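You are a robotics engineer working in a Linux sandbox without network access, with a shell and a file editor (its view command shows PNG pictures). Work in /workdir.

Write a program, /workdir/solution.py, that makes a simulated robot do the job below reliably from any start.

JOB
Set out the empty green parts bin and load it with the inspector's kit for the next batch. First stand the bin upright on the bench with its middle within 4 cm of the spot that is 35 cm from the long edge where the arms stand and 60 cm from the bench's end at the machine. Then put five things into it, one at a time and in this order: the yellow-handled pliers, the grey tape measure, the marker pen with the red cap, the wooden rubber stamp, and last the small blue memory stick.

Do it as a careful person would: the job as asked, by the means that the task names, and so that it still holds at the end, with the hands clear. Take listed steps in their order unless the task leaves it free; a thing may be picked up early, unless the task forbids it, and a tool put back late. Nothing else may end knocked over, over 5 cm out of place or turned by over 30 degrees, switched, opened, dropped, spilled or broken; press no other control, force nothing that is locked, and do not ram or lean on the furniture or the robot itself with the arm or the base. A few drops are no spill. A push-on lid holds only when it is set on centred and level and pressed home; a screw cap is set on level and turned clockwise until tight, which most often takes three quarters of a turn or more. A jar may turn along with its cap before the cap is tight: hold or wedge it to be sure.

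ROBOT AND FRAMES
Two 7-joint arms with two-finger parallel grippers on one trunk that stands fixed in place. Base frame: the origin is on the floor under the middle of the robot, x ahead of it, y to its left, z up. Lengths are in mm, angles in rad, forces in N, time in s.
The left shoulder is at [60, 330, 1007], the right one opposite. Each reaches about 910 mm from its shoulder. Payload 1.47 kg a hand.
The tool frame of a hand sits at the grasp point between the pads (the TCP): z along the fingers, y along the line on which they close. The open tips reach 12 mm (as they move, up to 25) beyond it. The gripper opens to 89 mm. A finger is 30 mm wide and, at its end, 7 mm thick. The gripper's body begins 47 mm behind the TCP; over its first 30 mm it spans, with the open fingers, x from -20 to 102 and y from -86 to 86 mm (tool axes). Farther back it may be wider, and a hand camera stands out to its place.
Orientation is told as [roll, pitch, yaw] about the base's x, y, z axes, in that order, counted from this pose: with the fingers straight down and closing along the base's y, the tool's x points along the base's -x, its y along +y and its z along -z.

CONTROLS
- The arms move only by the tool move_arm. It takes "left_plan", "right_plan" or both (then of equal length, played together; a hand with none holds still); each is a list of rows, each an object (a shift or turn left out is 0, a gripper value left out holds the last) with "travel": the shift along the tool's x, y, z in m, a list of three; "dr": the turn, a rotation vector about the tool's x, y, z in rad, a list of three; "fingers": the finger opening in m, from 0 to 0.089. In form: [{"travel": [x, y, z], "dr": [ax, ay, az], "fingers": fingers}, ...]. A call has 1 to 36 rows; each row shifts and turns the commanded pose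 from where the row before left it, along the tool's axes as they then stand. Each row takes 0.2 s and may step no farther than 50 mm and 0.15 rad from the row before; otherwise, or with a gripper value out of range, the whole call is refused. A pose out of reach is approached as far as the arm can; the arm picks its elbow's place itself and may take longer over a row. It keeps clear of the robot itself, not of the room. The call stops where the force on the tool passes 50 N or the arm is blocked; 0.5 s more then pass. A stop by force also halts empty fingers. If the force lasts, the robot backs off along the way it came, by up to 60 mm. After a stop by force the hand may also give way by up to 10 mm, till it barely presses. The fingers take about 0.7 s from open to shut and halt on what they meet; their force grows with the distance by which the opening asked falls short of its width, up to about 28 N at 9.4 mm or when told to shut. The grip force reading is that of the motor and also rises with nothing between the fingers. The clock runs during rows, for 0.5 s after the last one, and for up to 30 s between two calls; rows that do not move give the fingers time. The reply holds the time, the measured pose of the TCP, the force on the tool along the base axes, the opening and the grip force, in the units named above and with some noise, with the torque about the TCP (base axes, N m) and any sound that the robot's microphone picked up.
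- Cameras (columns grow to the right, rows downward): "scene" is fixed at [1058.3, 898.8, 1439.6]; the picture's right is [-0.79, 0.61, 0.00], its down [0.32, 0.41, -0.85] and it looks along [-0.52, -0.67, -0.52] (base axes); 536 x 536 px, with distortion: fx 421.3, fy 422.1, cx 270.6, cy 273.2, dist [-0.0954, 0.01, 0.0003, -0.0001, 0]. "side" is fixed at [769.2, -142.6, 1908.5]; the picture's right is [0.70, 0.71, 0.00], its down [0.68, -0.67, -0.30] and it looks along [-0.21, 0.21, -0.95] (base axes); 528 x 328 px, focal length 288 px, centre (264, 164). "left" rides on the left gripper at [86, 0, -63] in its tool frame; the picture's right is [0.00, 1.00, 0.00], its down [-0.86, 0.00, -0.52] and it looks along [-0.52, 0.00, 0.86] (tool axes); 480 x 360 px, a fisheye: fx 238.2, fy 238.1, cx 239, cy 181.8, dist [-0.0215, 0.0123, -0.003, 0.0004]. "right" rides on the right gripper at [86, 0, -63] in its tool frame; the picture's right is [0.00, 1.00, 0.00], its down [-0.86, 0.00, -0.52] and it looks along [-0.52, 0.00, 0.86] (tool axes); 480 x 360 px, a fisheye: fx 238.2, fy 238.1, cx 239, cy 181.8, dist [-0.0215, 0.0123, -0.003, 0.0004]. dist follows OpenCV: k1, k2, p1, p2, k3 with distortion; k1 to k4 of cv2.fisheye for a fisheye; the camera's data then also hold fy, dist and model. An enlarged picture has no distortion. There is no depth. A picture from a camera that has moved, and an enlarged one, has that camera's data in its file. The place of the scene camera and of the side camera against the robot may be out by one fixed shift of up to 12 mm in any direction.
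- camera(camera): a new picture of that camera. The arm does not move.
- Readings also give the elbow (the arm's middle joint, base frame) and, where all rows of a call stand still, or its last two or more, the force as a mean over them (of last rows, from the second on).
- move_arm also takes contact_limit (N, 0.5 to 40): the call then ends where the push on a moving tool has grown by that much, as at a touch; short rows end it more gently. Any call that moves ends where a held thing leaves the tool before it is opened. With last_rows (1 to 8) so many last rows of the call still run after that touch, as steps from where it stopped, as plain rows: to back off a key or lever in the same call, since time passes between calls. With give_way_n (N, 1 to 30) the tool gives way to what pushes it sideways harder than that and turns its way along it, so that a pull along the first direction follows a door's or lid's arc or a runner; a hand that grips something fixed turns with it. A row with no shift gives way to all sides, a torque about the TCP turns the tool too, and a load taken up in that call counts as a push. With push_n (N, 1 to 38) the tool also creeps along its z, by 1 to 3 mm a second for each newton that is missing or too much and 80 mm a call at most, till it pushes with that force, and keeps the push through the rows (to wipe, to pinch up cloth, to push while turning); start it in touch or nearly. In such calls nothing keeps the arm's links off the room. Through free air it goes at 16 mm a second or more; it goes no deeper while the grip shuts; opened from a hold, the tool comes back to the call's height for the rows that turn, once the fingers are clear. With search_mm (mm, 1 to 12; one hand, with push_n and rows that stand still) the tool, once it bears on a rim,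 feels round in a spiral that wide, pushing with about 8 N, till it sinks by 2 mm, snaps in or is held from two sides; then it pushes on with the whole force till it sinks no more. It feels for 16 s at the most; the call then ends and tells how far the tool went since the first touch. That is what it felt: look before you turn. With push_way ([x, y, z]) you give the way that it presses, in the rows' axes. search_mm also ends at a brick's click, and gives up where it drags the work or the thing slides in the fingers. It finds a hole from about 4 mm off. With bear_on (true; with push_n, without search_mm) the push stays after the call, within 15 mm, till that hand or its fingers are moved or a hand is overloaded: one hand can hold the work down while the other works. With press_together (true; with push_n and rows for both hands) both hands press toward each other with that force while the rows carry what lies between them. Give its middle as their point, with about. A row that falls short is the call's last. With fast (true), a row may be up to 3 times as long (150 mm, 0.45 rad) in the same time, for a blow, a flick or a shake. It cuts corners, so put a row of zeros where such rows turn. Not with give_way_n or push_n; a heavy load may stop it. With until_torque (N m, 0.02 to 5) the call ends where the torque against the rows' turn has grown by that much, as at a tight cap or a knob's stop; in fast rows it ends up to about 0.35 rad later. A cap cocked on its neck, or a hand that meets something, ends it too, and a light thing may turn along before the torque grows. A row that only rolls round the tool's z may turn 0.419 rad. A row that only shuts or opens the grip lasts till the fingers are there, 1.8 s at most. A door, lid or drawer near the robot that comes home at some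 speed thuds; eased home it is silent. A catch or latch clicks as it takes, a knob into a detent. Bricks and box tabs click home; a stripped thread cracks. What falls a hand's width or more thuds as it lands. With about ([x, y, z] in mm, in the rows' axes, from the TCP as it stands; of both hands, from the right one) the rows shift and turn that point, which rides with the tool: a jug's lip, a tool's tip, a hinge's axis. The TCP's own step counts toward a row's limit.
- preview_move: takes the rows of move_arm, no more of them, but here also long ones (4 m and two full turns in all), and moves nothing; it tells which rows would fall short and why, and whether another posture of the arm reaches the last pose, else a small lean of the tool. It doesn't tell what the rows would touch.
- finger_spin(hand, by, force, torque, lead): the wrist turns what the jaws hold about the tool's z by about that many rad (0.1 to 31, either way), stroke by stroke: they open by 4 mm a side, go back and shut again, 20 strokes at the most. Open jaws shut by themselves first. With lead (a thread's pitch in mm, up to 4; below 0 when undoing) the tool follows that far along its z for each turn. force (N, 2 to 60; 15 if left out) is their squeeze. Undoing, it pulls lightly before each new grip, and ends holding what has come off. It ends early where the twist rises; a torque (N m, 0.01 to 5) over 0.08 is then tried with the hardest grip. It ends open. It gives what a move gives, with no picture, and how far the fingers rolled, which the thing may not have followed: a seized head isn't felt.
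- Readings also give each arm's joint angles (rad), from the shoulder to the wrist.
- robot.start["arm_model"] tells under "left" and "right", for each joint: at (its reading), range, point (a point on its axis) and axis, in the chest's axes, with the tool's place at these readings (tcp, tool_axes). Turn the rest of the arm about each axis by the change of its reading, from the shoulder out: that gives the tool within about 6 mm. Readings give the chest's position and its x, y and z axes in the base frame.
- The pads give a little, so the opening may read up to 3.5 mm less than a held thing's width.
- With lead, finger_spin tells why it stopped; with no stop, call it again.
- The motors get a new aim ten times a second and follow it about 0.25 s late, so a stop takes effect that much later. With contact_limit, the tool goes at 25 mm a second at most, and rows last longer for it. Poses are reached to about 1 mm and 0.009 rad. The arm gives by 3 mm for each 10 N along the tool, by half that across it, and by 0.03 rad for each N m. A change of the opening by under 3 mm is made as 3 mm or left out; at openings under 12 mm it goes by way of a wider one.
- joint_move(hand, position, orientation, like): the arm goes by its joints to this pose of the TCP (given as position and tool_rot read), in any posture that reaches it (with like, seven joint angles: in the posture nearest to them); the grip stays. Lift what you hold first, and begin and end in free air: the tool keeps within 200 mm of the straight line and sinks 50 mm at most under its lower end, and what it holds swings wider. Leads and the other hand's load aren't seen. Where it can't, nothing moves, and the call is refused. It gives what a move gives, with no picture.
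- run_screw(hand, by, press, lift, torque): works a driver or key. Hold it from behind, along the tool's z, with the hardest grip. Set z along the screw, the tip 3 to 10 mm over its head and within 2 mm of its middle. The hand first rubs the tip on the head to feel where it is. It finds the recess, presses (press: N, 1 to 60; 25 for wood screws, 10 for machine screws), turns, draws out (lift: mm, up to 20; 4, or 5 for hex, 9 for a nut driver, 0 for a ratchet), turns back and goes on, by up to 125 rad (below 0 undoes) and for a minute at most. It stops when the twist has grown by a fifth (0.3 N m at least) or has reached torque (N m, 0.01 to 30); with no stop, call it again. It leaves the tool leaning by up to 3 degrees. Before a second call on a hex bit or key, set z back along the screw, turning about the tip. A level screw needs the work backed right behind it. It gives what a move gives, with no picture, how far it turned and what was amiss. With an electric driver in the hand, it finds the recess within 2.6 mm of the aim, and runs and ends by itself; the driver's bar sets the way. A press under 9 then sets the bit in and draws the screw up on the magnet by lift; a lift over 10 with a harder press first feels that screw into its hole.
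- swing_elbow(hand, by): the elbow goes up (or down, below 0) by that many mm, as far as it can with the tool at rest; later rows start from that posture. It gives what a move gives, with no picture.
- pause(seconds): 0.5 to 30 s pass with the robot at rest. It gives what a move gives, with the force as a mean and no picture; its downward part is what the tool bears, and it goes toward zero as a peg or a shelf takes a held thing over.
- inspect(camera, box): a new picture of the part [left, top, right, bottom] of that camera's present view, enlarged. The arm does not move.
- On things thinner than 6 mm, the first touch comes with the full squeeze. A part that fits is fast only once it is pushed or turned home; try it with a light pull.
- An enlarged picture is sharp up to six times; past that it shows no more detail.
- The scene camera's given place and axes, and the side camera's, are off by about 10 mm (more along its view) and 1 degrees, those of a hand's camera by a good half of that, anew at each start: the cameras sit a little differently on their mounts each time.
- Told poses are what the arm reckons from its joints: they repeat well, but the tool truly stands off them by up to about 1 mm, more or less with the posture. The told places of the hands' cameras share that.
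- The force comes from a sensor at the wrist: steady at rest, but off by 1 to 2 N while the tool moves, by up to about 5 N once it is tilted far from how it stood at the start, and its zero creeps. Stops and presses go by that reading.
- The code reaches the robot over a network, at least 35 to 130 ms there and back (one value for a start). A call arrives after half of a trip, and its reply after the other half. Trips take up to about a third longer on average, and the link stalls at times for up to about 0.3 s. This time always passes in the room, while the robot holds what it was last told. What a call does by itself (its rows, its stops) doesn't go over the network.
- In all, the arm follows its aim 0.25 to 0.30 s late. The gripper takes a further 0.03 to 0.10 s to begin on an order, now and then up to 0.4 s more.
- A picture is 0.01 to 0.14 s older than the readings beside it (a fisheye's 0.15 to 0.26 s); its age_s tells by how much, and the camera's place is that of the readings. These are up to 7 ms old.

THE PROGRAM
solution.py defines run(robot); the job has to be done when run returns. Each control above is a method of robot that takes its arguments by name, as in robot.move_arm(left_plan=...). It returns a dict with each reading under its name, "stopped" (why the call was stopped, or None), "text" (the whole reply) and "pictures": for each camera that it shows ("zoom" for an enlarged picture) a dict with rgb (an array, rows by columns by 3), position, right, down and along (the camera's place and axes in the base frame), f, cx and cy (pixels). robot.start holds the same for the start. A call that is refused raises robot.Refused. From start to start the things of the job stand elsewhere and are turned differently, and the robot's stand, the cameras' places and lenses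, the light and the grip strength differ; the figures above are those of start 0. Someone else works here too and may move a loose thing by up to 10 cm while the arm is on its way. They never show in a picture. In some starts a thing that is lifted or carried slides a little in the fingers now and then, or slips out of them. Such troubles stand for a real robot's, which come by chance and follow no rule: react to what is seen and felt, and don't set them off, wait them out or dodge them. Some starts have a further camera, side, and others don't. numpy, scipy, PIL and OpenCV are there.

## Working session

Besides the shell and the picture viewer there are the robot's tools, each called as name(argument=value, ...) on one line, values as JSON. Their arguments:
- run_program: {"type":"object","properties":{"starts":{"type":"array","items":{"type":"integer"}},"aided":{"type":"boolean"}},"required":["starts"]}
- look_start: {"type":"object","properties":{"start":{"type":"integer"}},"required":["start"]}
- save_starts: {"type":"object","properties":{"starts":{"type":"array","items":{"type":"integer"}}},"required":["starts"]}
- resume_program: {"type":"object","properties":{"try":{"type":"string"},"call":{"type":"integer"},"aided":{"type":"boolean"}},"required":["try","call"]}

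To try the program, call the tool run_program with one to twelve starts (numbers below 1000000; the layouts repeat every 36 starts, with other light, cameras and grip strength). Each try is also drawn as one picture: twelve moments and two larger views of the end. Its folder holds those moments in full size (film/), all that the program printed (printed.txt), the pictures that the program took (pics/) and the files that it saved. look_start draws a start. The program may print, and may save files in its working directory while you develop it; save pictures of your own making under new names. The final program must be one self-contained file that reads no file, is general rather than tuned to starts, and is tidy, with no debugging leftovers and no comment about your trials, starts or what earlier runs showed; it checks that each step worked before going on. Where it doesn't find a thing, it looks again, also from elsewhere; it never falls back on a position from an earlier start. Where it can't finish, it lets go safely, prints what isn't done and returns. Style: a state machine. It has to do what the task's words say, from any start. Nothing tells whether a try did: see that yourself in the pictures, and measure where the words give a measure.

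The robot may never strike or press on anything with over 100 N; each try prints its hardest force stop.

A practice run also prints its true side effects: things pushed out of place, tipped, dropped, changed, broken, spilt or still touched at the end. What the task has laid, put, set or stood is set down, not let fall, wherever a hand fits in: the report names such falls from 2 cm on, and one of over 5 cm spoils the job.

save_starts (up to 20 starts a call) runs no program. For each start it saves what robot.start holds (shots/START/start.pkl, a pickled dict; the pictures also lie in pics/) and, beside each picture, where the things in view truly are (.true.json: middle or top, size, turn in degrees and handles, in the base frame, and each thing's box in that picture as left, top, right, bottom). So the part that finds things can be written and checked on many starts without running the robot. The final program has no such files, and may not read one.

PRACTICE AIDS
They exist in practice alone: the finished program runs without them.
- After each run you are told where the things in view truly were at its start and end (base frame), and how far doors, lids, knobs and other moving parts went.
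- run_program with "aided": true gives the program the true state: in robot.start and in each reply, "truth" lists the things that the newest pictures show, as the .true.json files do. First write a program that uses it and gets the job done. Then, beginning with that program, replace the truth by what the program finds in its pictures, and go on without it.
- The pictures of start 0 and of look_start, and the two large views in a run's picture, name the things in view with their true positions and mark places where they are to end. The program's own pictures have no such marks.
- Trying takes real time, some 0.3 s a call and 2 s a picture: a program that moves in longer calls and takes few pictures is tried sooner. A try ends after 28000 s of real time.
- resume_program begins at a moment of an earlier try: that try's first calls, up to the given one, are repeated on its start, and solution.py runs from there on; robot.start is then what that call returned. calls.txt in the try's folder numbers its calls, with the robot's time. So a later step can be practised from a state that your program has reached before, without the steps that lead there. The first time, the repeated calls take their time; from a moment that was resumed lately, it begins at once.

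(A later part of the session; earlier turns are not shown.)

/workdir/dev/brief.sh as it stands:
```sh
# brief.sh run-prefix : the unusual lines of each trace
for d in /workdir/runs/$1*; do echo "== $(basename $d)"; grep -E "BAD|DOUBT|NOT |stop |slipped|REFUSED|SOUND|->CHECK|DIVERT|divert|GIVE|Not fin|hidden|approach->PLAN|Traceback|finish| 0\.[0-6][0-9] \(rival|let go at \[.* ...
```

run_program(starts=[100,72,108,109,110,111,112,113,114,115,116,117], aided=true)

```text
start 100: the program ran to its end; ended at 692 s after 359 calls; force stops 0; side effects: none; picture: runs/016_start100/film.png
truly, at the start (base frame, mm): parts bin middle [827.0, 302.0, 782.0], turned 174.0 degrees; robot bench top [1000.0, 135.0, 720.0], turned 180.0 degrees; pliers middle [607.0, 76.0, 728.0], turned 19.0 degrees; tape measure middle [828.0, -160.0, 753.0], turned 139.0 degrees; marker pen middle [660.0, -266.0, 729.0], turned -4.0 degrees; rubber stamp middle [582.0, 183.0, 759.0], turned 19.0 degrees; memory stick middle [746.0, -107.0, 724.0], turned 155.0 degrees
truly, at the end (base frame, mm): parts bin middle [817.0, 36.0, 782.0], turned -70.0 degrees; robot bench top [1000.0, 135.0, 720.0], turned 180.0 degrees; pliers middle [837.0, 58.0, 732.0], turned 167.0 degrees; tape measure middle [765.0, -11.0, 757.0], turned 159.0 degrees; marker pen middle [838.0, 53.0, 747.0], turned 51.0 degrees; rubber stamp middle [748.0, 37.0, 763.0], turned -21.0 degrees; memory stick middle [804.0, 50.0, 745.0], turned -119.0 degrees
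The memory stick slipped out of the fingers.
The memory stick slipped out of the fingers.
The pliers slipped out of the fingers.
The pliers slipped out of the fingers.
The bin stands on its spot, with the kit in it.

start 72: the program ran to its end; ended at 465 s after 226 calls; force stops 0; side effects: none; picture: runs/016_start72/film.png
truly, at the start (base frame, mm): parts bin middle [788.0, 313.0, 782.0], turned 0.0 degrees; robot bench top [1000.0, 85.0, 720.0], turned 180.0 degrees; pliers middle [607.0, -163.0, 728.0], turned -129.0 degrees; tape measure middle [879.0, -241.0, 753.0], turned -36.0 degrees; marker pen middle [640.0, -344.0, 729.0], turned -75.0 degrees; rubber stamp middle [559.0, 62.0, 759.0], turned 48.0 degrees; memory stick middle [714.0, -165.0, 724.0], turned 75.0 degrees
truly, at the end (base frame, mm): parts bin middle [816.0, -10.0, 782.0], turned -73.0 degrees; robot bench top [1000.0, 85.0, 720.0], turned 180.0 degrees; pliers middle [836.0, 10.0, 732.0], turned 165.0 degrees; tape measure middle [759.0, -55.0, 757.0], turned -25.0 degrees; marker pen middle [836.0, 4.0, 747.0], turned 53.0 degrees; rubber stamp middle [743.0, -5.0, 763.0], turned 156.0 degrees; memory stick middle [811.0, 12.0, 745.0], turned 62.0 degrees
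The marker pen slipped out of the fingers.
The bin stands on its spot, with the kit in it.

start 108: the program ran to its end; ended at 431 s after 205 calls; force stops 0; side effects: none; picture: runs/016_start108/film.png
truly, at the start (base frame, mm): parts bin middle [788.0, 313.0, 782.0], turned 0.0 degrees; robot bench top [1000.0, 85.0, 720.0], turned 180.0 degrees; pliers middle [607.0, -163.0, 728.0], turned -129.0 degrees; tape measure middle [879.0, -241.0, 753.0], turned -36.0 degrees; marker pen middle [640.0, -344.0, 729.0], turned -75.0 degrees; rubber stamp middle [559.0, 62.0, 759.0], turned 48.0 degrees; memory stick middle [714.0, -165.0, 724.0], turned 75.0 degrees
truly, at the end (base frame, mm): parts bin middle [818.0, -8.0, 782.0], turned -73.0 degrees; robot bench top [1000.0, 85.0, 720.0], turned 180.0 degrees; pliers middle [836.0, 14.0, 732.0], turned 165.0 degrees; tape measure middle [761.0, -53.0, 757.0], turned -24.0 degrees; marker pen middle [838.0, 7.0, 747.0], turned 54.0 degrees; rubber stamp middle [748.0, -3.0, 763.0], turned 157.0 degrees; memory stick middle [811.0, 18.0, 746.0], turned 60.0 degrees
The bin stands on its spot, with the kit in it.

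start 109: the program ran to its end; ended at 486 s after 250 calls; force stops 0; side effects: none; picture: runs/016_start109/film.png
truly, at the start (base frame, mm): parts bin middle [820.0, 72.0, 782.0], turned -3.0 degrees; robot bench top [1050.0, 35.0, 720.0], turned 180.0 degrees; pliers middle [593.0, -132.0, 728.0], turned 126.0 degrees; tape measure middle [899.0, -256.0, 753.0], turned 67.0 degrees; marker pen middle [736.0, -307.0, 729.0], turned -99.0 degrees; rubber stamp middle [591.0, 17.0, 759.0], turned -26.0 degrees; memory stick middle [774.0, -204.0, 724.0], turned -12.0 degrees
truly, at the end (base frame, mm): parts bin middle [865.0, -56.0, 782.0], turned -77.0 degrees; robot bench top [1050.0, 35.0, 720.0], turned 180.0 degrees; pliers middle [883.0, -38.0, 732.0], turned 159.0 degrees; tape measure middle [806.0, -97.0, 757.0], turned -30.0 degrees; marker pen middle [878.0, -40.0, 748.0], turned -131.0 degrees; rubber stamp middle [794.0, -48.0, 763.0], turned -28.0 degrees; memory stick middle [861.0, -29.0, 745.0], turned 55.0 degrees
The bin stands on its spot, with the kit in it.

start 110: the program ran to its end; ended at 543 s after 279 calls; force stops 0; side effects: none; picture: runs/016_start110/film.png
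truly, at the start (base frame, mm): parts bin middle [788.0, 332.0, 782.0], turned 178.0 degrees; robot bench top [1000.0, 135.0, 720.0], turned -180.0 degrees; pliers middle [661.0, 41.0, 728.0], turned 71.0 degrees; tape measure middle [786.0, -144.0, 753.0], turned 79.0 degrees; marker pen middle [679.0, -244.0, 729.0], turned -34.0 degrees; rubber stamp middle [552.0, 194.0, 759.0], turned -152.0 degrees; memory stick middle [700.0, -100.0, 724.0], turned -180.0 degrees
truly, at the end (base frame, mm): parts bin middle [814.0, 41.0, 782.0], turned -69.0 degrees; robot bench top [1000.0, 135.0, 720.0], turned -180.0 degrees; pliers middle [831.0, 64.0, 732.0], turned 167.0 degrees; tape measure middle [759.0, -5.0, 757.0], turned -21.0 degrees; marker pen middle [834.0, 58.0, 747.0], turned 55.0 degrees; rubber stamp middle [744.0, 43.0, 763.0], turned 159.0 degrees; memory stick middle [807.0, 52.0, 746.0], turned -119.0 degrees
The pliers slipped out of the fingers.
The marker pen slipped out of the fingers.
The bin stands on its spot, with the kit in it.

start 111: the program ran to its end; ended at 414 s after 199 calls; force stops 0; side effects: none; picture: runs/016_start111/film.png
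truly, at the start (base frame, mm): parts bin middle [806.0, 182.0, 782.0], turned -75.0 degrees; robot bench top [1050.0, 35.0, 720.0], turned 180.0 degrees; pliers middle [635.0, -141.0, 728.0], turned -3.0 degrees; tape measure middle [857.0, -311.0, 753.0], turned -131.0 degrees; marker pen middle [685.0, -379.0, 729.0], turned -47.0 degrees; rubber stamp middle [637.0, -12.0, 759.0], turned -157.0 degrees; memory stick middle [710.0, -230.0, 724.0], turned -176.0 degrees
truly, at the end (base frame, mm): parts bin middle [868.0, -54.0, 782.0], turned -77.0 degrees; robot bench top [1050.0, 35.0, 720.0], turned 180.0 degrees; pliers middle [881.0, -38.0, 732.0], turned 160.0 degrees; tape measure middle [808.0, -96.0, 757.0], turned 151.0 degrees; marker pen middle [887.0, -40.0, 747.0], turned 46.0 degrees; rubber stamp middle [793.0, -47.0, 763.0], turned -28.0 degrees; memory stick middle [849.0, -32.0, 742.0], turned -130.0 degrees
The bin stands on its spot, with the kit in it.

start 112: the program ran to its end; ended at 431 s after 229 calls; force stops 0; side effects: none; picture: runs/016_start112/film.png
truly, at the start (base frame, mm): parts bin middle [764.0, 53.0, 782.0], turned -8.0 degrees; robot bench top [1000.0, 35.0, 720.0], turned 180.0 degrees; pliers middle [560.0, -149.0, 728.0], turned 152.0 degrees; tape measure middle [803.0, -318.0, 753.0], turned 6.0 degrees; marker pen middle [654.0, -376.0, 729.0], turned 27.0 degrees; rubber stamp middle [571.0, 39.0, 759.0], turned 163.0 degrees; memory stick middle [691.0, -221.0, 724.0], turned -133.0 degrees
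truly, at the end (base frame, mm): parts bin middle [832.0, -54.0, 782.0], turned -76.0 degrees; robot bench top [1000.0, 35.0, 720.0], turned 180.0 degrees; pliers middle [853.0, -35.0, 732.0], turned 159.0 degrees; tape measure middle [775.0, -96.0, 757.0], turned -27.0 degrees; marker pen middle [856.0, -42.0, 747.0], turned 48.0 degrees; rubber stamp middle [764.0, -47.0, 763.0], turned 154.0 degrees; memory stick middle [827.0, -33.0, 745.0], turned 58.0 degrees
The marker pen slipped out of the fingers.
The memory stick slipped out of the fingers.
The bin stands on its spot, with the kit in it.

start 113: the program ran to its end; ended at 414 s after 204 calls; force stops 0; side effects: none; picture: runs/016_start113/film.png
truly, at the start (base frame, mm): parts bin middle [750.0, 235.0, 782.0], turned -90.0 degrees; robot bench top [1000.0, 35.0, 720.0], turned 180.0 degrees; pliers middle [534.0, -174.0, 728.0], turned -104.0 degrees; tape measure middle [834.0, -244.0, 753.0], turned 65.0 degrees; marker pen middle [596.0, -295.0, 729.0], turned 8.0 degrees; rubber stamp middle [569.0, -12.0, 759.0], turned -160.0 degrees; memory stick middle [640.0, -225.0, 724.0], turned -95.0 degrees
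truly, at the end (base frame, mm): parts bin middle [830.0, -53.0, 782.0], turned -76.0 degrees; robot bench top [1000.0, 35.0, 720.0], turned 180.0 degrees; pliers middle [851.0, -34.0, 732.0], turned 161.0 degrees; tape measure middle [771.0, -95.0, 757.0], turned -27.0 degrees; marker pen middle [851.0, -42.0, 747.0], turned 51.0 degrees; rubber stamp middle [760.0, -48.0, 763.0], turned 153.0 degrees; memory stick middle [821.0, -49.0, 742.0], turned -128.0 degrees
The parts bin slipped out of the fingers.
The marker pen slipped out of the fingers.
The bin stands on its spot, with the kit in it.

start 114: the program ran to its end; ended at 405 s after 197 calls; force stops 0; side effects: none; picture: runs/016_start114/film.png
truly, at the start (base frame, mm): parts bin middle [750.0, 285.0, 782.0], turned -90.0 degrees; robot bench top [1000.0, 85.0, 720.0], turned 180.0 degrees; pliers middle [660.0, 25.0, 728.0], turned -113.0 degrees; tape measure middle [838.0, -218.0, 753.0], turned -137.0 degrees; marker pen middle [591.0, -298.0, 729.0], turned 7.0 degrees; rubber stamp middle [531.0, 59.0, 759.0], turned -73.0 degrees; memory stick middle [674.0, -200.0, 724.0], turned -81.0 degrees
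truly, at the end (base frame, mm): parts bin middle [815.0, -11.0, 782.0], turned -73.0 degrees; robot bench top [1000.0, 85.0, 720.0], turned 180.0 degrees; pliers middle [835.0, 11.0, 732.0], turned 164.0 degrees; tape measure middle [758.0, -55.0, 757.0], turned 155.0 degrees; marker pen middle [839.0, 4.0, 747.0], turned 54.0 degrees; rubber stamp middle [745.0, -6.0, 763.0], turned -24.0 degrees; memory stick middle [803.0, 1.0, 745.0], turned -118.0 degrees
The bin stands on its spot, with the kit in it.

start 115: the program ran to its end; ended at 401 s after 194 calls; force stops 0; side effects: none; picture: runs/016_start115/film.png
truly, at the start (base frame, mm): parts bin middle [770.0, 169.0, 782.0], turned -69.0 degrees; robot bench top [1000.0, 85.0, 720.0], turned -180.0 degrees; pliers middle [562.0, -131.0, 728.0], turned -65.0 degrees; tape measure middle [808.0, -285.0, 753.0], turned 118.0 degrees; marker pen middle [640.0, -338.0, 729.0], turned 145.0 degrees; rubber stamp middle [544.0, 61.0, 759.0], turned 107.0 degrees; memory stick middle [785.0, -187.0, 724.0], turned 37.0 degrees
truly, at the end (base frame, mm): parts bin middle [816.0, -11.0, 782.0], turned -73.0 degrees; robot bench top [1000.0, 85.0, 720.0], turned -180.0 degrees; pliers middle [836.0, 11.0, 732.0], turned 163.0 degrees; tape measure middle [760.0, -58.0, 757.0], turned 155.0 degrees; marker pen middle [820.0, 8.0, 746.0], turned -116.0 degrees; rubber stamp middle [745.0, -11.0, 763.0], turned 156.0 degrees; memory stick middle [791.0, 17.0, 741.0], turned 67.0 degrees
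The pliers slipped out of the fingers.
The bin stands on its spot, with the kit in it.

start 116: the program ran to its end; ended at 477 s after 245 calls; force stops 0; side effects: none; picture: runs/016_start116/film.png
truly, at the start (base frame, mm): parts bin middle [751.0, 264.0, 782.0], turned 179.0 degrees; robot bench top [1000.0, 135.0, 720.0], turned -180.0 degrees; pliers middle [535.0, -60.0, 728.0], turned -96.0 degrees; tape measure middle [823.0, -231.0, 753.0], turned 106.0 degrees; marker pen middle [648.0, -292.0, 729.0], turned 91.0 degrees; rubber stamp middle [625.0, 74.0, 759.0], turned 118.0 degrees; memory stick middle [762.0, -119.0, 724.0], turned 122.0 degrees
truly, at the end (base frame, mm): parts bin middle [818.0, 39.0, 782.0], turned -70.0 degrees; robot bench top [1000.0, 135.0, 720.0], turned -180.0 degrees; pliers middle [836.0, 61.0, 732.0], turned 164.0 degrees; tape measure middle [764.0, -9.0, 757.0], turned 158.0 degrees; marker pen middle [843.0, 54.0, 746.0], turned 56.0 degrees; rubber stamp middle [747.0, 41.0, 763.0], turned 159.0 degrees; memory stick middle [811.0, 46.0, 743.0], turned -124.0 degrees
The bin stands on its spot, with the kit in it.

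start 117: the program ran to its end; ended at 415 s after 206 calls; force stops 0; side effects: none; picture: runs/016_start117/film.png
truly, at the start (base frame, mm): parts bin middle [766.0, 262.0, 782.0], turned 101.0 degrees; robot bench top [1000.0, 85.0, 720.0], turned 180.0 degrees; pliers middle [535.0, -80.0, 728.0], turned -122.0 degrees; tape measure middle [769.0, -269.0, 753.0], turned 3.0 degrees; marker pen middle [629.0, -306.0, 729.0], turned 155.0 degrees; rubber stamp middle [545.0, 112.0, 759.0], turned -26.0 degrees; memory stick middle [692.0, -190.0, 724.0], turned -128.0 degrees
truly, at the end (base frame, mm): parts bin middle [816.0, -10.0, 782.0], turned -73.0 degrees; robot bench top [1000.0, 85.0, 720.0], turned 180.0 degrees; pliers middle [835.0, 10.0, 732.0], turned 164.0 degrees; tape measure middle [761.0, -55.0, 757.0], turned -25.0 degrees; marker pen middle [826.0, 8.0, 747.0], turned -127.0 degrees; rubber stamp middle [748.0, -5.0, 763.0], turned -22.0 degrees; memory stick middle [800.0, 1.0, 745.0], turned -122.0 degrees
The bin stands on its spot, with the kit in it.
```

```bash
cd /workdir/dev; ./brief.sh 016 | grep -v "stick f1 .* in err\|slipped\|finish->\|transport->CHECK"; cp ../solution.py /tmp/sol_016.py
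```

```text
== 016_start100
   stop right [ 746.7 -112.7  845.1] stopped in row 4 (right hand): the held thing left the tool; the commanded pose is now the [0.3, -0.3, -0.7]
   NOT ARRIVED [ 692. -142.  778.] [ 747. -113.  845.] [0.323, 0.944, 0.031, 1.012, -0.157, 1.07, 0.808]
   stop right [ 724.7 -128.4  776.6] stopped in row 8 (right hand): the held thing left the tool; the commanded pose is now the [0.3, 0.4, 0.0]
   NOT ARRIVED [ 694. -146.  777.] [ 725. -128.  777.] [0.279, 0.948, 0.049, 1.194, -0.115, 0.922, 0.606]
   let go at [ 0.7 -0.6 10.7] w 2.8
   stop left [594.1  79.5 767.9] stopped in row 3 (left hand): the held thing left the tool; the commanded pose is now the  [-0.1, -0.2, 0.0]
   stop right [607.7  18.9 849.7] stopped in row 5 (right hand): the held thing left the tool; the commanded pose is now the [-0.1, -0.3, -0.5]
   NOT ARRIVED [835.  36. 928.] [608.  19. 850.] [-0.005, 0.644, 0.511, 1.754, 0.656, 0.599, -1.59]
[384s #193] grasp->CHECK width 72.0 off [ -1.    0.3 109.7] cpu0
   see25 pliers f3 0.76 (rival 0.39) [544.  -7. 726.] moved 64.4 0.29  err(10.7,4.5,-13) tilt1 BAD
[389s #197] plan->APPROACH pliers f3 left w24 final=False cost 0.0 from [544.  -7. 726.] to [544.  -7. 726.] cpu0
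   see26 pliers f3 0.79 (rival 0.38) [543.  -7. 726.] moved 0.5 0.01  err(10.2,4.4,-13) tilt1 BAD
[418s #211] grasp->CHECK width 73.5 off [ -0.1  -0.3 101.3] cpu0
== 016_start108
[203s #85] approach->PLAN  cpu0
== 016_start109
[393s #195] plan->APPROACH stick f0 right w58 final=False cost 10.0 from [ 767. -202.  725.] to [ 759. -226.  725.] cpu2
   see26 DOUBT measure 0.66 [6. 7. 0.] -0.42 err(-1.9,-0.5,2) tilt1
[401s #199] approach->PLAN  cpu0
[401s #199] plan->CHECK {'tape measure'} cpu0
[431s #216] grasp->CHECK width 88.7 off [ -0.1   0.2 100.2] cpu0
   see29 DOUBT measure 0.70 [ 8. 14.  0.] -0.10 err(-1.5,1.2,1) tilt1
[436s #220] plan->CHECK {'tape measure'} cpu0
== 016_start110
   stop left [627.8  33.3 777.8] stopped in row 11 (left hand): the held thing left the tool; the commanded pose is now the [-0.3, -0.1, -0.5]
   NOT ARRIVED [592.  36. 776.] [628.  33. 778.] [0.265, 0.826, 0.298, 1.424, -0.279, 0.935, 0.878]
[376s #182] grasp->CHECK width 38.8 off [-0.4  0.5 99.3] cpu0
   stop right [ 716.5 -171.   806.8] stopped in row 7 (right hand): the held thing left the tool; the commanded pose is now the [-0.4, -0.1, 0.0]
   NOT ARRIVED [805.  43. 924.] [ 716. -171.  807.] [0.286, 0.653, -0.063, 1.796, -0.483, 0.229, 0.559]
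== 016_start111
== 016_start112
   stop right [ 629.7 -389.7  770.9] stopped in row 3 (right hand): the held thing left the tool; the commanded pose is now the [-0.4, -0.5, 0.3]
   stop right [ 700.4 -213.4  921.7] stopped in row 7 (right hand): the held thing left the tool; the commanded pose is now the [-0.5, -1.0, 0.1]
   NOT ARRIVED [824. -45. 873.] [ 700. -213.  922.] [-0.171, 0.419, 0.319, 1.815, 0.429, 0.539, -1.051]
   see26 DOUBT measure 0.62 [ 9. 13.  0.] 0.28 err(-0.6,-1.1,-0) tilt1
[367s #191] approach->PLAN  cpu0
[367s #191] plan->CHECK {'tape measure'} cpu0
   see28 DOUBT measure 0.62 [10. 16.  0.] -0.14 err(1.4,-0.1,1) tilt1
[379s #200] approach->PLAN  cpu0
[379s #200] plan->CHECK {'tape measure'} cpu0
== 016_start113
   stop left [781.1 210.6 875.1] stopped in row 5 (left hand): the held thing left the tool; the commanded pose is now the  [0.1, -0.1, -0.5]
   NOT ARRIVED [808.  17. 873.] [781. 211. 875.] [0.262, 0.67, -0.11, 1.606, -0.29, 0.3, 0.536]
   stop right [ 568.5 -299.5  770.9] stopped in row 3 (right hand): the held thing left the tool; the commanded pose is now the [-0.2, 0.0, 0.5]
== 016_start114
== 016_start115
   stop right [633.8 -97.2 854.8] stopped in row 8 (right hand): the held thing left the tool; the commanded pose is now the [0.1, -0.2, 0.0]
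   NOT ARRIVED [833. -11. 931.] [634. -97. 855.] [-0.131, 0.63, 0.436, 1.653, 0.408, 0.88, -1.452]
== 016_start116
== 016_start117
== 016_start72
[115s #41] grasp->CHECK width 24.8 off [  0.2  -0.5 100.1] cpu0
   stop right [ 712.5 -224.4  822.3] stopped in row 8 (right hand): the held thing left the tool; the commanded pose is now the [-0.4, -0.2, -0.4]
   NOT ARRIVED [807.  -7. 935.] [ 712. -224.  822.] [0.504, 0.724, -0.333, 1.552, -0.169, 0.738, 0.878]
```

resume_program(try="015_start100", call=177, aided=true)

```text
start 100: the program ran to its end; ended at 500 s after 67 calls; force stops 0; side effects: none; picture: runs/017_start100/film.png
truly, at the start (base frame, mm): parts bin middle [827.0, 302.0, 782.0], turned 174.0 degrees; robot bench top [1000.0, 135.0, 720.0], turned 180.0 degrees; pliers middle [607.0, 76.0, 728.0], turned 19.0 degrees; tape measure middle [828.0, -160.0, 753.0], turned 139.0 degrees; marker pen middle [660.0, -266.0, 729.0], turned -4.0 degrees; rubber stamp middle [582.0, 183.0, 759.0], turned 19.0 degrees; memory stick middle [746.0, -107.0, 724.0], turned 155.0 degrees
truly, at the end (base frame, mm): parts bin middle [816.0, 36.0, 782.0], turned -70.0 degrees; robot bench top [1000.0, 135.0, 720.0], turned 180.0 degrees; pliers middle [835.0, 59.0, 732.0], turned 168.0 degrees; tape measure middle [939.0, -102.0, 736.0], turned 141.0 degrees; marker pen middle [660.0, -266.0, 729.0], turned -4.0 degrees; rubber stamp middle [582.0, 183.0, 759.0], turned 19.0 degrees; memory stick middle [690.0, -143.0, 724.0], turned -180.0 degrees
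The tape measure slipped out of the fingers.
Not finished, since there is no clear way to carry the tape measure. Not done: loading the tape measure, loading the marker pen, loading the rubber stamp, loading the memory stick.
```

```bash
cd /workdir/dev; cut -c1-200 ../runs/017_start100/trace.txt; ls ../runs/017_start100/film; tail -32 ../runs/017_start100/joints.txt
```

```text
   posture left [-0.098, 0.251, 0.0, 1.196, -0.005, 1.695, 0.003] -> [-0.099, 0.251, 0.0, 1.196, -0.003, 1.695, 0.002] [ 587.  383. 1150.]
   posture right [0.59, 1.016, -0.56, 0.635, -0.01, 1.269, 1.047] -> [-0.134, 0.26, 0.045, 1.185, -0.01, 1.703, 0.005] [ 588. -383. 1150.]
[404s #30] survey->CHECK top 720.0 spot [843.1  48.8 720. ] yaw -0.0034 clutter 14 doubted set()
   bin f0 [819.  36. 783.] 21 err(3.0,-0.1,1) tilt0
   pliers f0 [837.  52. 731.] 168 err(3.5,1.3,-0) tilt1
   measure f1 [ 855. -113.  736.] 145 err(1.3,0.1,1) tilt90
   pen f0 [ 663. -265.  729.] -4 err(2.9,0.5,0) tilt0
   stamp f0 [585. 183. 759.] 22 err(2.6,0.3,3) tilt0
   stick f0 [ 700. -143.  725.] -0 err(4.0,0.5,-0) tilt0
   mounts {'left': array([  0.3,   3. ,  -9. ,   5.3,  -4.6, -11.2]), 'right': array([ 7.4, -3.7, -2.2,  3.8,  4.4,  7.8])} cpu36
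[404s #30] plan->APPROACH measure f1 right w70 final=False cost 2.4 from [ 855. -113.  736.] to [590. -74. 736.] cpu3
   see8 measure f1 0.92 (rival 0.22) [ 855. -114.  736.] moved 0.8 0.00  err(1.1,-0.7,1) tilt90
[452s #41] grasp->CARRY width 72.0 off [ 0.7 -0.4  0.5] cpu0
   stop right [ 842.1 -117.2  882.6] stopped in row 4 (right hand): the held thing left the tool; the commanded pose is now the [-0.3, -0.1, -0.2]
   NOT ARRIVED [583. -72. 784.] [ 842. -117.  883.] [-0.033, 1.075, 0.428, 0.944, 0.202, 0.674, -0.956]
The tape measure slipped out of the fingers.
[460s #44] transport->CHECK width 0.0 off [259.  -45.  229.8] cpu0
   see9 measure f1 0.85 (rival 0.53) [ 858. -123.  736.] moved 16.4 0.01  err(1.3,-1.6,1) tilt90
[464s #48] plan->APPROACH measure f1 right w70 final=False cost 2.4 from [ 858. -123.  736.] to [591. -60. 736.] cpu3
   see10 measure f1 0.95 (rival 0.19) [ 859. -122.  736.] moved 0.6 0.02  err(1.7,-1.2,-1) tilt90
[488s #60] grasp->CHECK width 88.5 off [-0.5  0.6 99.9] cpu0
   see11 measure f1 0.86 (rival 0.54) [ 940. -103.  736.] moved 83.5 0.06  err(0.9,-1.0,3) tilt90
[493s #65] plan->GIVE_UP  cpu2
[493s #65] give_up->FINISH  cpu0
Not finished, since there is no clear way to carry the tape measure. Not done: loading the tape measure, loading the marker pen, loading the rubber stamp, loading the memory stick.
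[500s #67] finish->DONE bin [819.   35.9 782.5] spot [843.1  48.8 720. ] loaded 1 cpu0
00_0s.png
01_18s.png
02_45s.png
03_101s.png
04_119s.png
05_153s.png
06_182s.png
07_230s.png
08_279s.png
09_332s.png
10_438s.png
11_500s.png
32 right [ 851. -119.  852.] spin 0.69 lean [ 0.58 -0.42  0.  ] [-0.03, 1.183, 0.449, 0.843, 0.206, 0.684, -1.037]
33 right [ 851. -119.  852.] spin 0.69 lean [ 0.58 -0.42  0.  ] [-0.03, 1.183, 0.449, 0.841, 0.206, 0.684, -1.035]
34 right [ 851. -119.  852.] spin 0.69 lean [ 0.58 -0.42  0.  ] [-0.03, 1.183, 0.449, 0.841, 0.206, 0.684, -1.035]
36 right [ 851. -119.  852.] spin 0.69 lean [ 0.58 -0.42  0.  ] [-0.03, 1.183, 0.449, 0.841, 0.206, 0.684, -1.035]
37 right [ 850. -120.  852.] spin 0.69 lean [ 0.58 -0.41  0.  ] [-0.028, 1.187, 0.445, 0.829, 0.204, 0.7, -1.03]
38 right [ 851. -120.  764.] spin 0.70 lean [ 0.59 -0.41  0.  ] [-0.007, 1.379, 0.468, 0.719, 0.206, 0.641, -1.114]
39 right [ 851. -120.  752.] spin 0.70 lean [ 0.58 -0.42  0.  ] [-0.003, 1.398, 0.468, 0.724, 0.204, 0.607, -1.122]
40 right [ 851. -119.  753.] spin 0.69 lean [ 0.58 -0.41  0.  ] [0.002, 1.403, 0.461, 0.703, 0.202, 0.627, -1.11]
41 right [ 851. -120.  753.] spin 0.69 lean [ 0.58 -0.41  0.  ] [0.002, 1.403, 0.463, 0.705, 0.202, 0.625, -1.112]
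42 right [ 850. -121.  775.] spin 0.69 lean [ 0.58 -0.41  0.  ] [-0.016, 1.339, 0.463, 0.77, 0.204, 0.623, -1.1]
43 right [ 842. -117.  883.] spin 0.65 lean [ 0.56 -0.42  0.  ] [-0.033, 1.075, 0.428, 0.944, 0.202, 0.674, -0.956]
44 right [ 842. -117.  982.] spin 0.65 lean [ 0.56 -0.42  0.  ] [-0.003, 1.009, 0.407, 0.771, 0.176, 0.888, -0.859]
45 right [ 807. -123.  952.] spin -0.00 lean [ 0.14 -0.52  0.  ] [0.274, 0.744, -0.003, 1.229, 0.002, 0.625, 0.0]
46 right [ 807. -123.  952.] spin 0.00 lean [ 0.14 -0.52  0.  ] [0.274, 0.744, -0.003, 1.229, 0.002, 0.625, 0.0]
47 right [ 807. -123.  952.] spin 0.00 lean [ 0.14 -0.52  0.  ] [0.274, 0.744, -0.003, 1.229, 0.002, 0.625, 0.0]
49 right [ 854. -128.  852.] spin 0.65 lean [ 0.55 -0.43  0.  ] [-0.037, 1.182, 0.456, 0.84, 0.143, 0.682, -0.949]
50 right [ 854. -129.  853.] spin 0.65 lean [ 0.54 -0.43  0.  ] [-0.038, 1.18, 0.454, 0.841, 0.143, 0.682, -0.948]
51 right [ 854. -129.  853.] spin 0.65 lean [ 0.54 -0.43  0.  ] [-0.038, 1.18, 0.454, 0.841, 0.143, 0.682, -0.948]
53 right [ 854. -129.  853.] spin 0.65 lean [ 0.54 -0.43  0.  ] [-0.038, 1.18, 0.454, 0.841, 0.143, 0.682, -0.948]
54 right [ 853. -128.  852.] spin 0.63 lean [ 0.53 -0.44  0.  ] [-0.033, 1.166, 0.442, 0.867, 0.14, 0.66, -0.925]
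55 right [ 854. -127.  765.] spin 0.63 lean [ 0.53 -0.44  0.  ] [-0.01, 1.342, 0.45, 0.791, 0.138, 0.565, -0.984]
56 right [ 854. -129.  752.] spin 0.63 lean [ 0.53 -0.44  0.  ] [-0.009, 1.379, 0.459, 0.757, 0.14, 0.569, -1.004]
57 right [ 854. -128.  752.] spin 0.63 lean [ 0.53 -0.44  0.  ] [-0.009, 1.379, 0.459, 0.759, 0.14, 0.567, -1.002]
58 right [ 854. -128.  752.] spin 0.63 lean [ 0.53 -0.44  0.  ] [-0.009, 1.379, 0.459, 0.759, 0.14, 0.567, -1.002]
59 right [ 854. -128.  752.] spin 0.63 lean [ 0.53 -0.44  0.  ] [-0.009, 1.379, 0.459, 0.759, 0.14, 0.567, -1.002]
60 right [ 853. -127.  852.] spin 0.63 lean [ 0.53 -0.44  0.  ] [-0.035, 1.166, 0.445, 0.869, 0.138, 0.654, -0.923]
61 right [ 818. -133.  952.] spin -0.00 lean [ 0.13 -0.53  0.  ] [0.258, 0.78, -0.005, 1.169, 0.003, 0.646, -0.002]
62 right [ 819. -132.  951.] spin -0.00 lean [ 0.14 -0.53  0.  ] [0.26, 0.787, -0.005, 1.162, 0.003, 0.648, 0.0]
63 right [ 819. -132.  951.] spin -0.00 lean [ 0.14 -0.53  0.  ] [0.258, 0.785, -0.005, 1.162, 0.003, 0.648, 0.0]
64 right [ 819. -132.  951.] spin -0.00 lean [ 0.14 -0.53  0.  ] [0.258, 0.785, -0.005, 1.162, 0.003, 0.648, 0.0]
66 right [ 589. -384. 1151.] spin 0.01 lean [ 0.01  0.   -0.  ] [-0.017, 0.265, -0.112, 1.175, 0.035, 1.707, -0.026]
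67 right [ 588. -383. 1150.] spin -0.00 lean [-0.  0.  0.] [-0.012, 0.258, -0.112, 1.187, 0.024, 1.7, -0.014]
```

View /workdir/runs/017_start100/film.png

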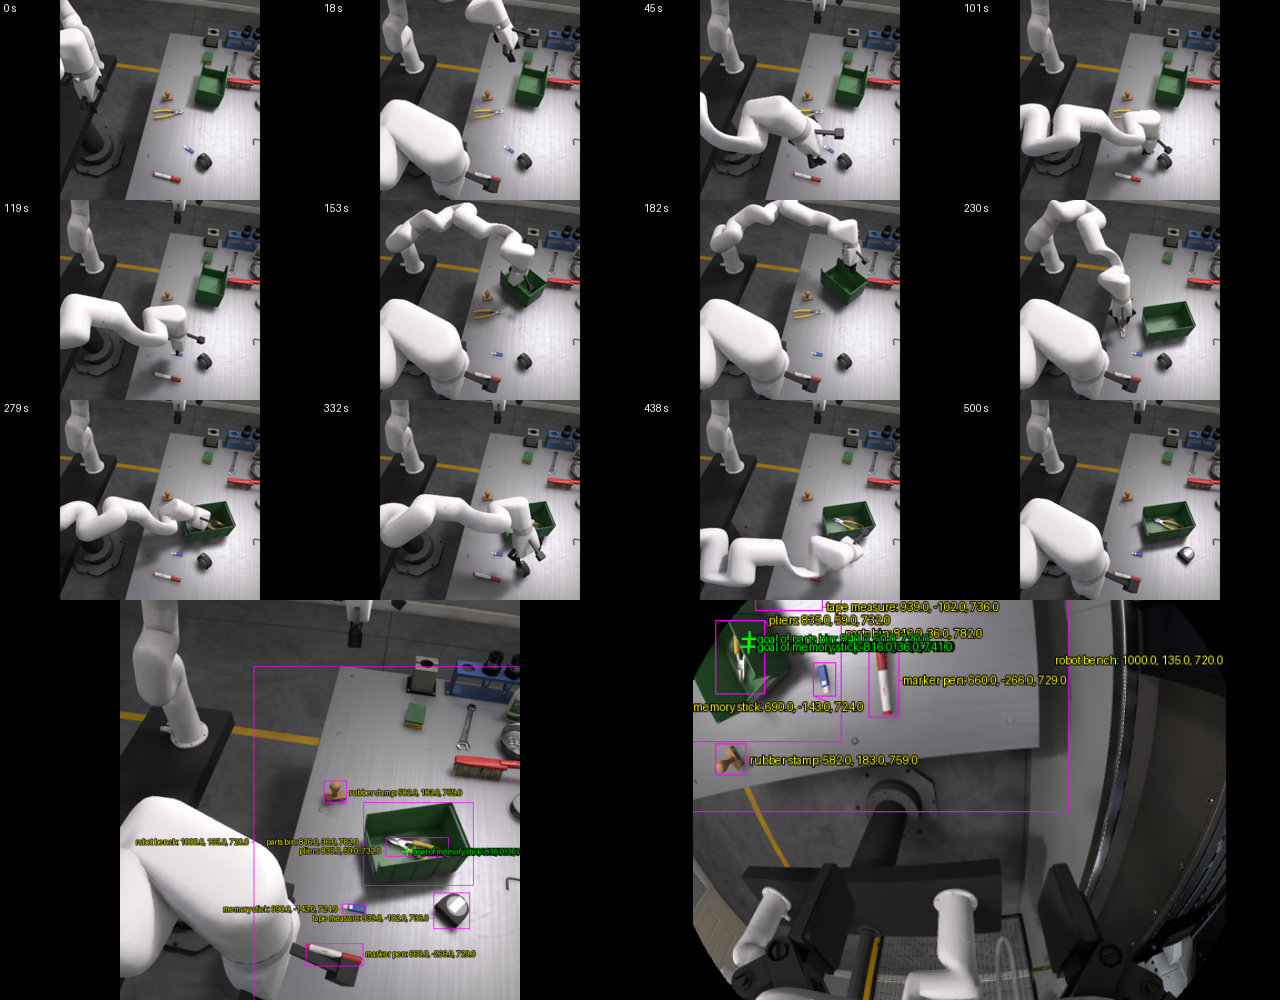

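```bash
cd /workdir/dev; ls; wc -l src/*; cat build.sh; cat src/60_job.py
```

```text
aided_eyes.py
arr.py
brief.sh
build.sh
cam.py
colstat.py
e1.py
e2.py
e3.py
e4.py
e5.py
e6.py
e7.py
e8.py
ed.py
expl_common.py
kin.py
logs.py
mont.py
par.sh
simplan.py
src
src_v1
stress.py
trace.py
truth.py
vedge.py
vl.sh
vload.py
vlook.py
vreg.py
vrep.py
vshow.py
vsurvey.py
  412 src/10_geometry.py
  312 src/20_vision.py
   82 src/22_survey.py
  106 src/25_world.py
  348 src/30_planner.py
  161 src/40_arms.py
  148 src/50_eyes.py
  234 src/60_job.py
 1803 total
#!/bin/bash
cd /workdir/dev
python - $@ <<'P'
import sys,glob
parts=['10_geometry','20_vision','25_world','22_survey','30_planner','40_arms','50_eyes','60_job']
txt='\n\n'.join(open(f'src/{p}.py').read() for p in parts)
for extra in sys.argv[1:]:
    txt+='\n'+open(extra).read()
open('../solution.py','w').write(txt)
P
python -m py_compile ../solution.py && wc -l ../solution.py
# ---------------------------------------------------------------- the state machine

MOST_PLANS = 14  # for each thing
MOST_DIVERSIONS = 4  # for each carry
WIDTH_LEEWAY = (-5.0, 10.0)  # of the opening, while a thing is held
EARLY_TOUCH = 34.0  # a load that touches higher than this over its place has met something else


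class State(Enum):
    SURVEY = auto()
    CHECK = auto()
    PLAN = auto()
    APPROACH = auto()
    GRASP = auto()
    CARRY = auto()
    SET_DOWN = auto()
    DIVERT = auto()
    GIVE_UP = auto()
    FINISH = auto()
    DONE = auto()


class Job:
    """Each state's method does its step and returns the next state."""

    def __init__(self, robot):
        self.robot, self.world = robot, World()
        self.arms = Arms(robot, self.world)
        self.eyes = Eyes(self.world, self.arms)
        self.carry, self.holding, self.diversions = None, False, 0
        self.plans = Counter()
        self.trouble = None

    def run(self):
        steps = {State.SURVEY: self.survey, State.CHECK: self.check, State.PLAN: self.plan,
                 State.APPROACH: self.approach, State.GRASP: self.grasp, State.CARRY: self.transport,
                 State.SET_DOWN: self.set_down, State.DIVERT: self.divert, State.GIVE_UP: self.give_up,
                 State.FINISH: self.finish}
        state = State.SURVEY
        while state is not State.DONE:
            try:
                state = steps[state]()
            except self.robot.Refused as refusal:
                state = State.DONE if state is State.FINISH else self.fail(f"a call was refused ({refusal})")

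    # ---- helpers

    @property
    def arm(self):
        return self.arms[self.carry.side]

    def fail(self, trouble):
        if self.trouble:
            return State.FINISH
        self.trouble = trouble
        return State.GIVE_UP

    def bin_placed(self):
        world = self.world
        if not world.loader or BIN in world.fallen:
            return False
        off_spot = np.linalg.norm((world.things[BIN].centre - world.bench.spot)[:2])
        leeway = (25, 0.3) if world.loaded else (10, 0.15)
        return off_spot < SPOT_TOLERANCE - 7 and world.things[BIN].matches(world.bin_target(), *leeway)

    def undone(self):
        return [BIN] * (not self.bin_placed()) + [name for name in KIT if not self.world.in_bin(name)]

    def still_held(self):
        low, high = WIDTH_LEEWAY
        width = self.carry.grip.width
        return max(width + low, 1.0) < self.arm.width < width + high

    def withdraw(self):
        """Rise from a thing with a light hand; then it has to be looked at."""
        self.holding = False
        self.world.doubted.add(self.carry.thing.name)
        if self.arm.rise(HOVER, contact_limit=2 * TOUCH):
            self.arm.open_to(self.arm.width + RELEASE_GAP)
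            self.arm.rise(HOVER, contact_limit=6 * TOUCH)
        return State.CHECK

    def note_load_below(self):
        """Suppose that the load comes to rest straight under its place in the hand."""
        load, form = self.carry.thing.at(self.arm.tool @ self.carry.hold), self.carry.end_form
        support = self.world.bench.support(load.name, load.centre, self.world.others(load.name))
        self.world.update(Thing(form, form.resting(*load.centre[:2], Thing(form, load.pose).yaw, support)))

    def let_go(self):
        self.note_load_below()
        self.world.fallen.discard(self.carry.thing.name)
        self.arm.open_to(self.arm.width + RELEASE_GAP + 2)
        return self.withdraw()

    def lost(self):
        print(f"The {self.carry.thing.name} slipped out of the fingers.")
        self.note_load_below()
        self.world.fallen.add(self.carry.thing.name)
        return self.withdraw()

    # ---- states

    def survey(self):
        for side, arm in self.arms.items():
            arm.take_easy_posture(PARKED[side])
        if self.eyes.survey(LOOKOUTS[:4]) or self.eyes.survey(LOOKOUTS):
            return State.CHECK
        return self.fail("the bench's edges can't be seen")

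    def check(self):
        """Find each thing whose place is in doubt."""
        world = self.world
        for name in [name for name in FORMS if name in world.doubted]:
            believed = world.things.get(name)
            thing = self.eyes.locate(name, self.carry.side if self.carry else "right")
            if not thing and not world.in_bin(name):
                return self.fail(f"the {name} can't be found")
            if not thing:
                print(f"The {name} was left in the bin, but is hidden there.")
                world.doubted.discard(name)
            handled = self.carry and self.carry.thing.name == name
            if not thing or (believed and not handled and thing.matches(believed, 10, 0.3)):
                self.eyes.false_alarms[name] += 1
        return State.PLAN

    def plan(self):
        world = self.world
        if not world.loader:
            world.choose_loader()
        undone = self.undone()
        name = undone[0] if undone else None
        self.plans[name] += 1
        if self.plans[name] > MOST_PLANS:
            return self.fail(f"the {name or 'last check'} took too many tries")
        if world.doubted:
            return State.CHECK
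        if not undone:
            return State.FINISH
        carry = choose_carry(world, name)
        if not carry:
            return self.fail(f"there is no clear way to carry the {name}")
        self.carry, self.diversions = carry, 0
        return State.APPROACH

    def approach(self):
        """Hover over the thing and look whether the plan still fits it."""
        carry, name = self.carry, self.carry.thing.name
        arrived = self.arms.go(carry.side, raised(carry.pick, HOVER))
        self.arm.open_to(FULL_OPEN)
        if not arrived:
            self.world.shunned.append(carry.pick)
        seen = arrived and self.eyes.look(carry.side, name)
        if not seen:
            self.world.doubted.add(name)
        if self.world.doubted or not seen.matches(carry.thing, 10, 0.12):
            return State.PLAN
        self.carry = replace(carry, thing=seen)
        return State.GRASP

    def grasp(self):
        arm, carry = self.arm, self.carry
        pick, flat = carry.pick, carry.grip.low < 4
        arm.open_to(approach_opening(carry.grip))
        arm.arrive([within_reach(arm.side, raised(pick, max(arm.tool[2, 3] - pick[2, 3], 0)))])
        # Flat things are taken just over the top, which the tips feel for first.
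        tips_high = place(pick, arm.points)[:, 2].min() - self.world.bench.top if flat else 0.0
        touched = arm.lower(raised(pick, -tips_high), 7.0 * flat, TOUCH)
        if arm.tool[2, 3] > pick[2, 3] - tips_high + 5:
            self.world.shunned.append(pick)
            return self.withdraw()
        arm.move([raised(arm.tool, max(tips_high, 1.0)) if touched else pick])
        arm.open_to(0)
        if carry.thing.form.ajar or not self.still_held():
            arm.open_to(approach_opening(carry.grip))
            return self.withdraw()
        self.holding = True
        return State.CARRY

    def transport(self):
        arrived = not self.arm.rise(20) and self.arms.go(self.carry.side, self.carry.put, self.carry)
        if not self.still_held():
            return self.lost()
        if not arrived:
            return State.DIVERT
        if self.carry.into_bin and self.eyes.bin_has_moved(self.carry):
            self.world.doubted.add(BIN)
            return State.DIVERT
        return State.SET_DOWN

    def set_down(self):
        arm, carry = self.arm, self.carry
        arm.lower(carry.put, 24 if carry.into_bin else 10, WEIGHT[carry.thing.name] + 2)
        if not self.still_held():
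            return self.lost()
        if arm.tool[2, 3] - carry.put[2, 3] > EARLY_TOUCH:
            return State.DIVERT
        arm.move([raised(arm.tool, -0.7)])
        return self.let_go()

    def divert(self):
        """The load can't be set down as planned: try another seat in the bin, or else put it back."""
        carry, world = self.carry, self.world
        self.diversions += 1
        if self.diversions > MOST_DIVERSIONS:
            return self.fail(f"the {carry.thing.name} can't be set down anywhere")
        if not world.doubted:
            world.shunned.append(carry.put)
        self.carry = replace(carry, end=gripped(carry.thing.pose, carry.grip), final=False)
        if carry.into_bin and not world.doubted and self.diversions < MOST_DIVERSIONS - 1:
            self.carry = cheapest([Planner(world, carry.thing.name).to_seat(carry.grip, carry.hold)]) or self.carry
        return State.CARRY

    def give_up(self):
        """Lower what is held till it bears on something, and let go of it."""
        if self.holding:
            height = place(self.arm.tool @ self.carry.hold, self.carry.thing.form.points)[:, 2].min() - self.world.bench.top
            self.arm.lower(raised(self.arm.tool, -height), 5, WEIGHT[self.carry.thing.name] + 2)
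            self.arm.open_to(self.arm.width + RELEASE_GAP + 2)
            self.withdraw()
        return State.FINISH

    def finish(self):
        if self.trouble:
            steps = ["standing the bin on its spot" if name == BIN else f"loading the {name}" for name in self.undone()]
            print(f"Not finished, since {self.trouble}. Not done: {', '.join(steps) or 'the last check'}.")
        else:
            print("The bin stands on its spot, with the kit in it.")
        for side in self.arms:
            self.arms.park(side)
        return State.DONE


def run(robot):
    Job(robot).run()
```

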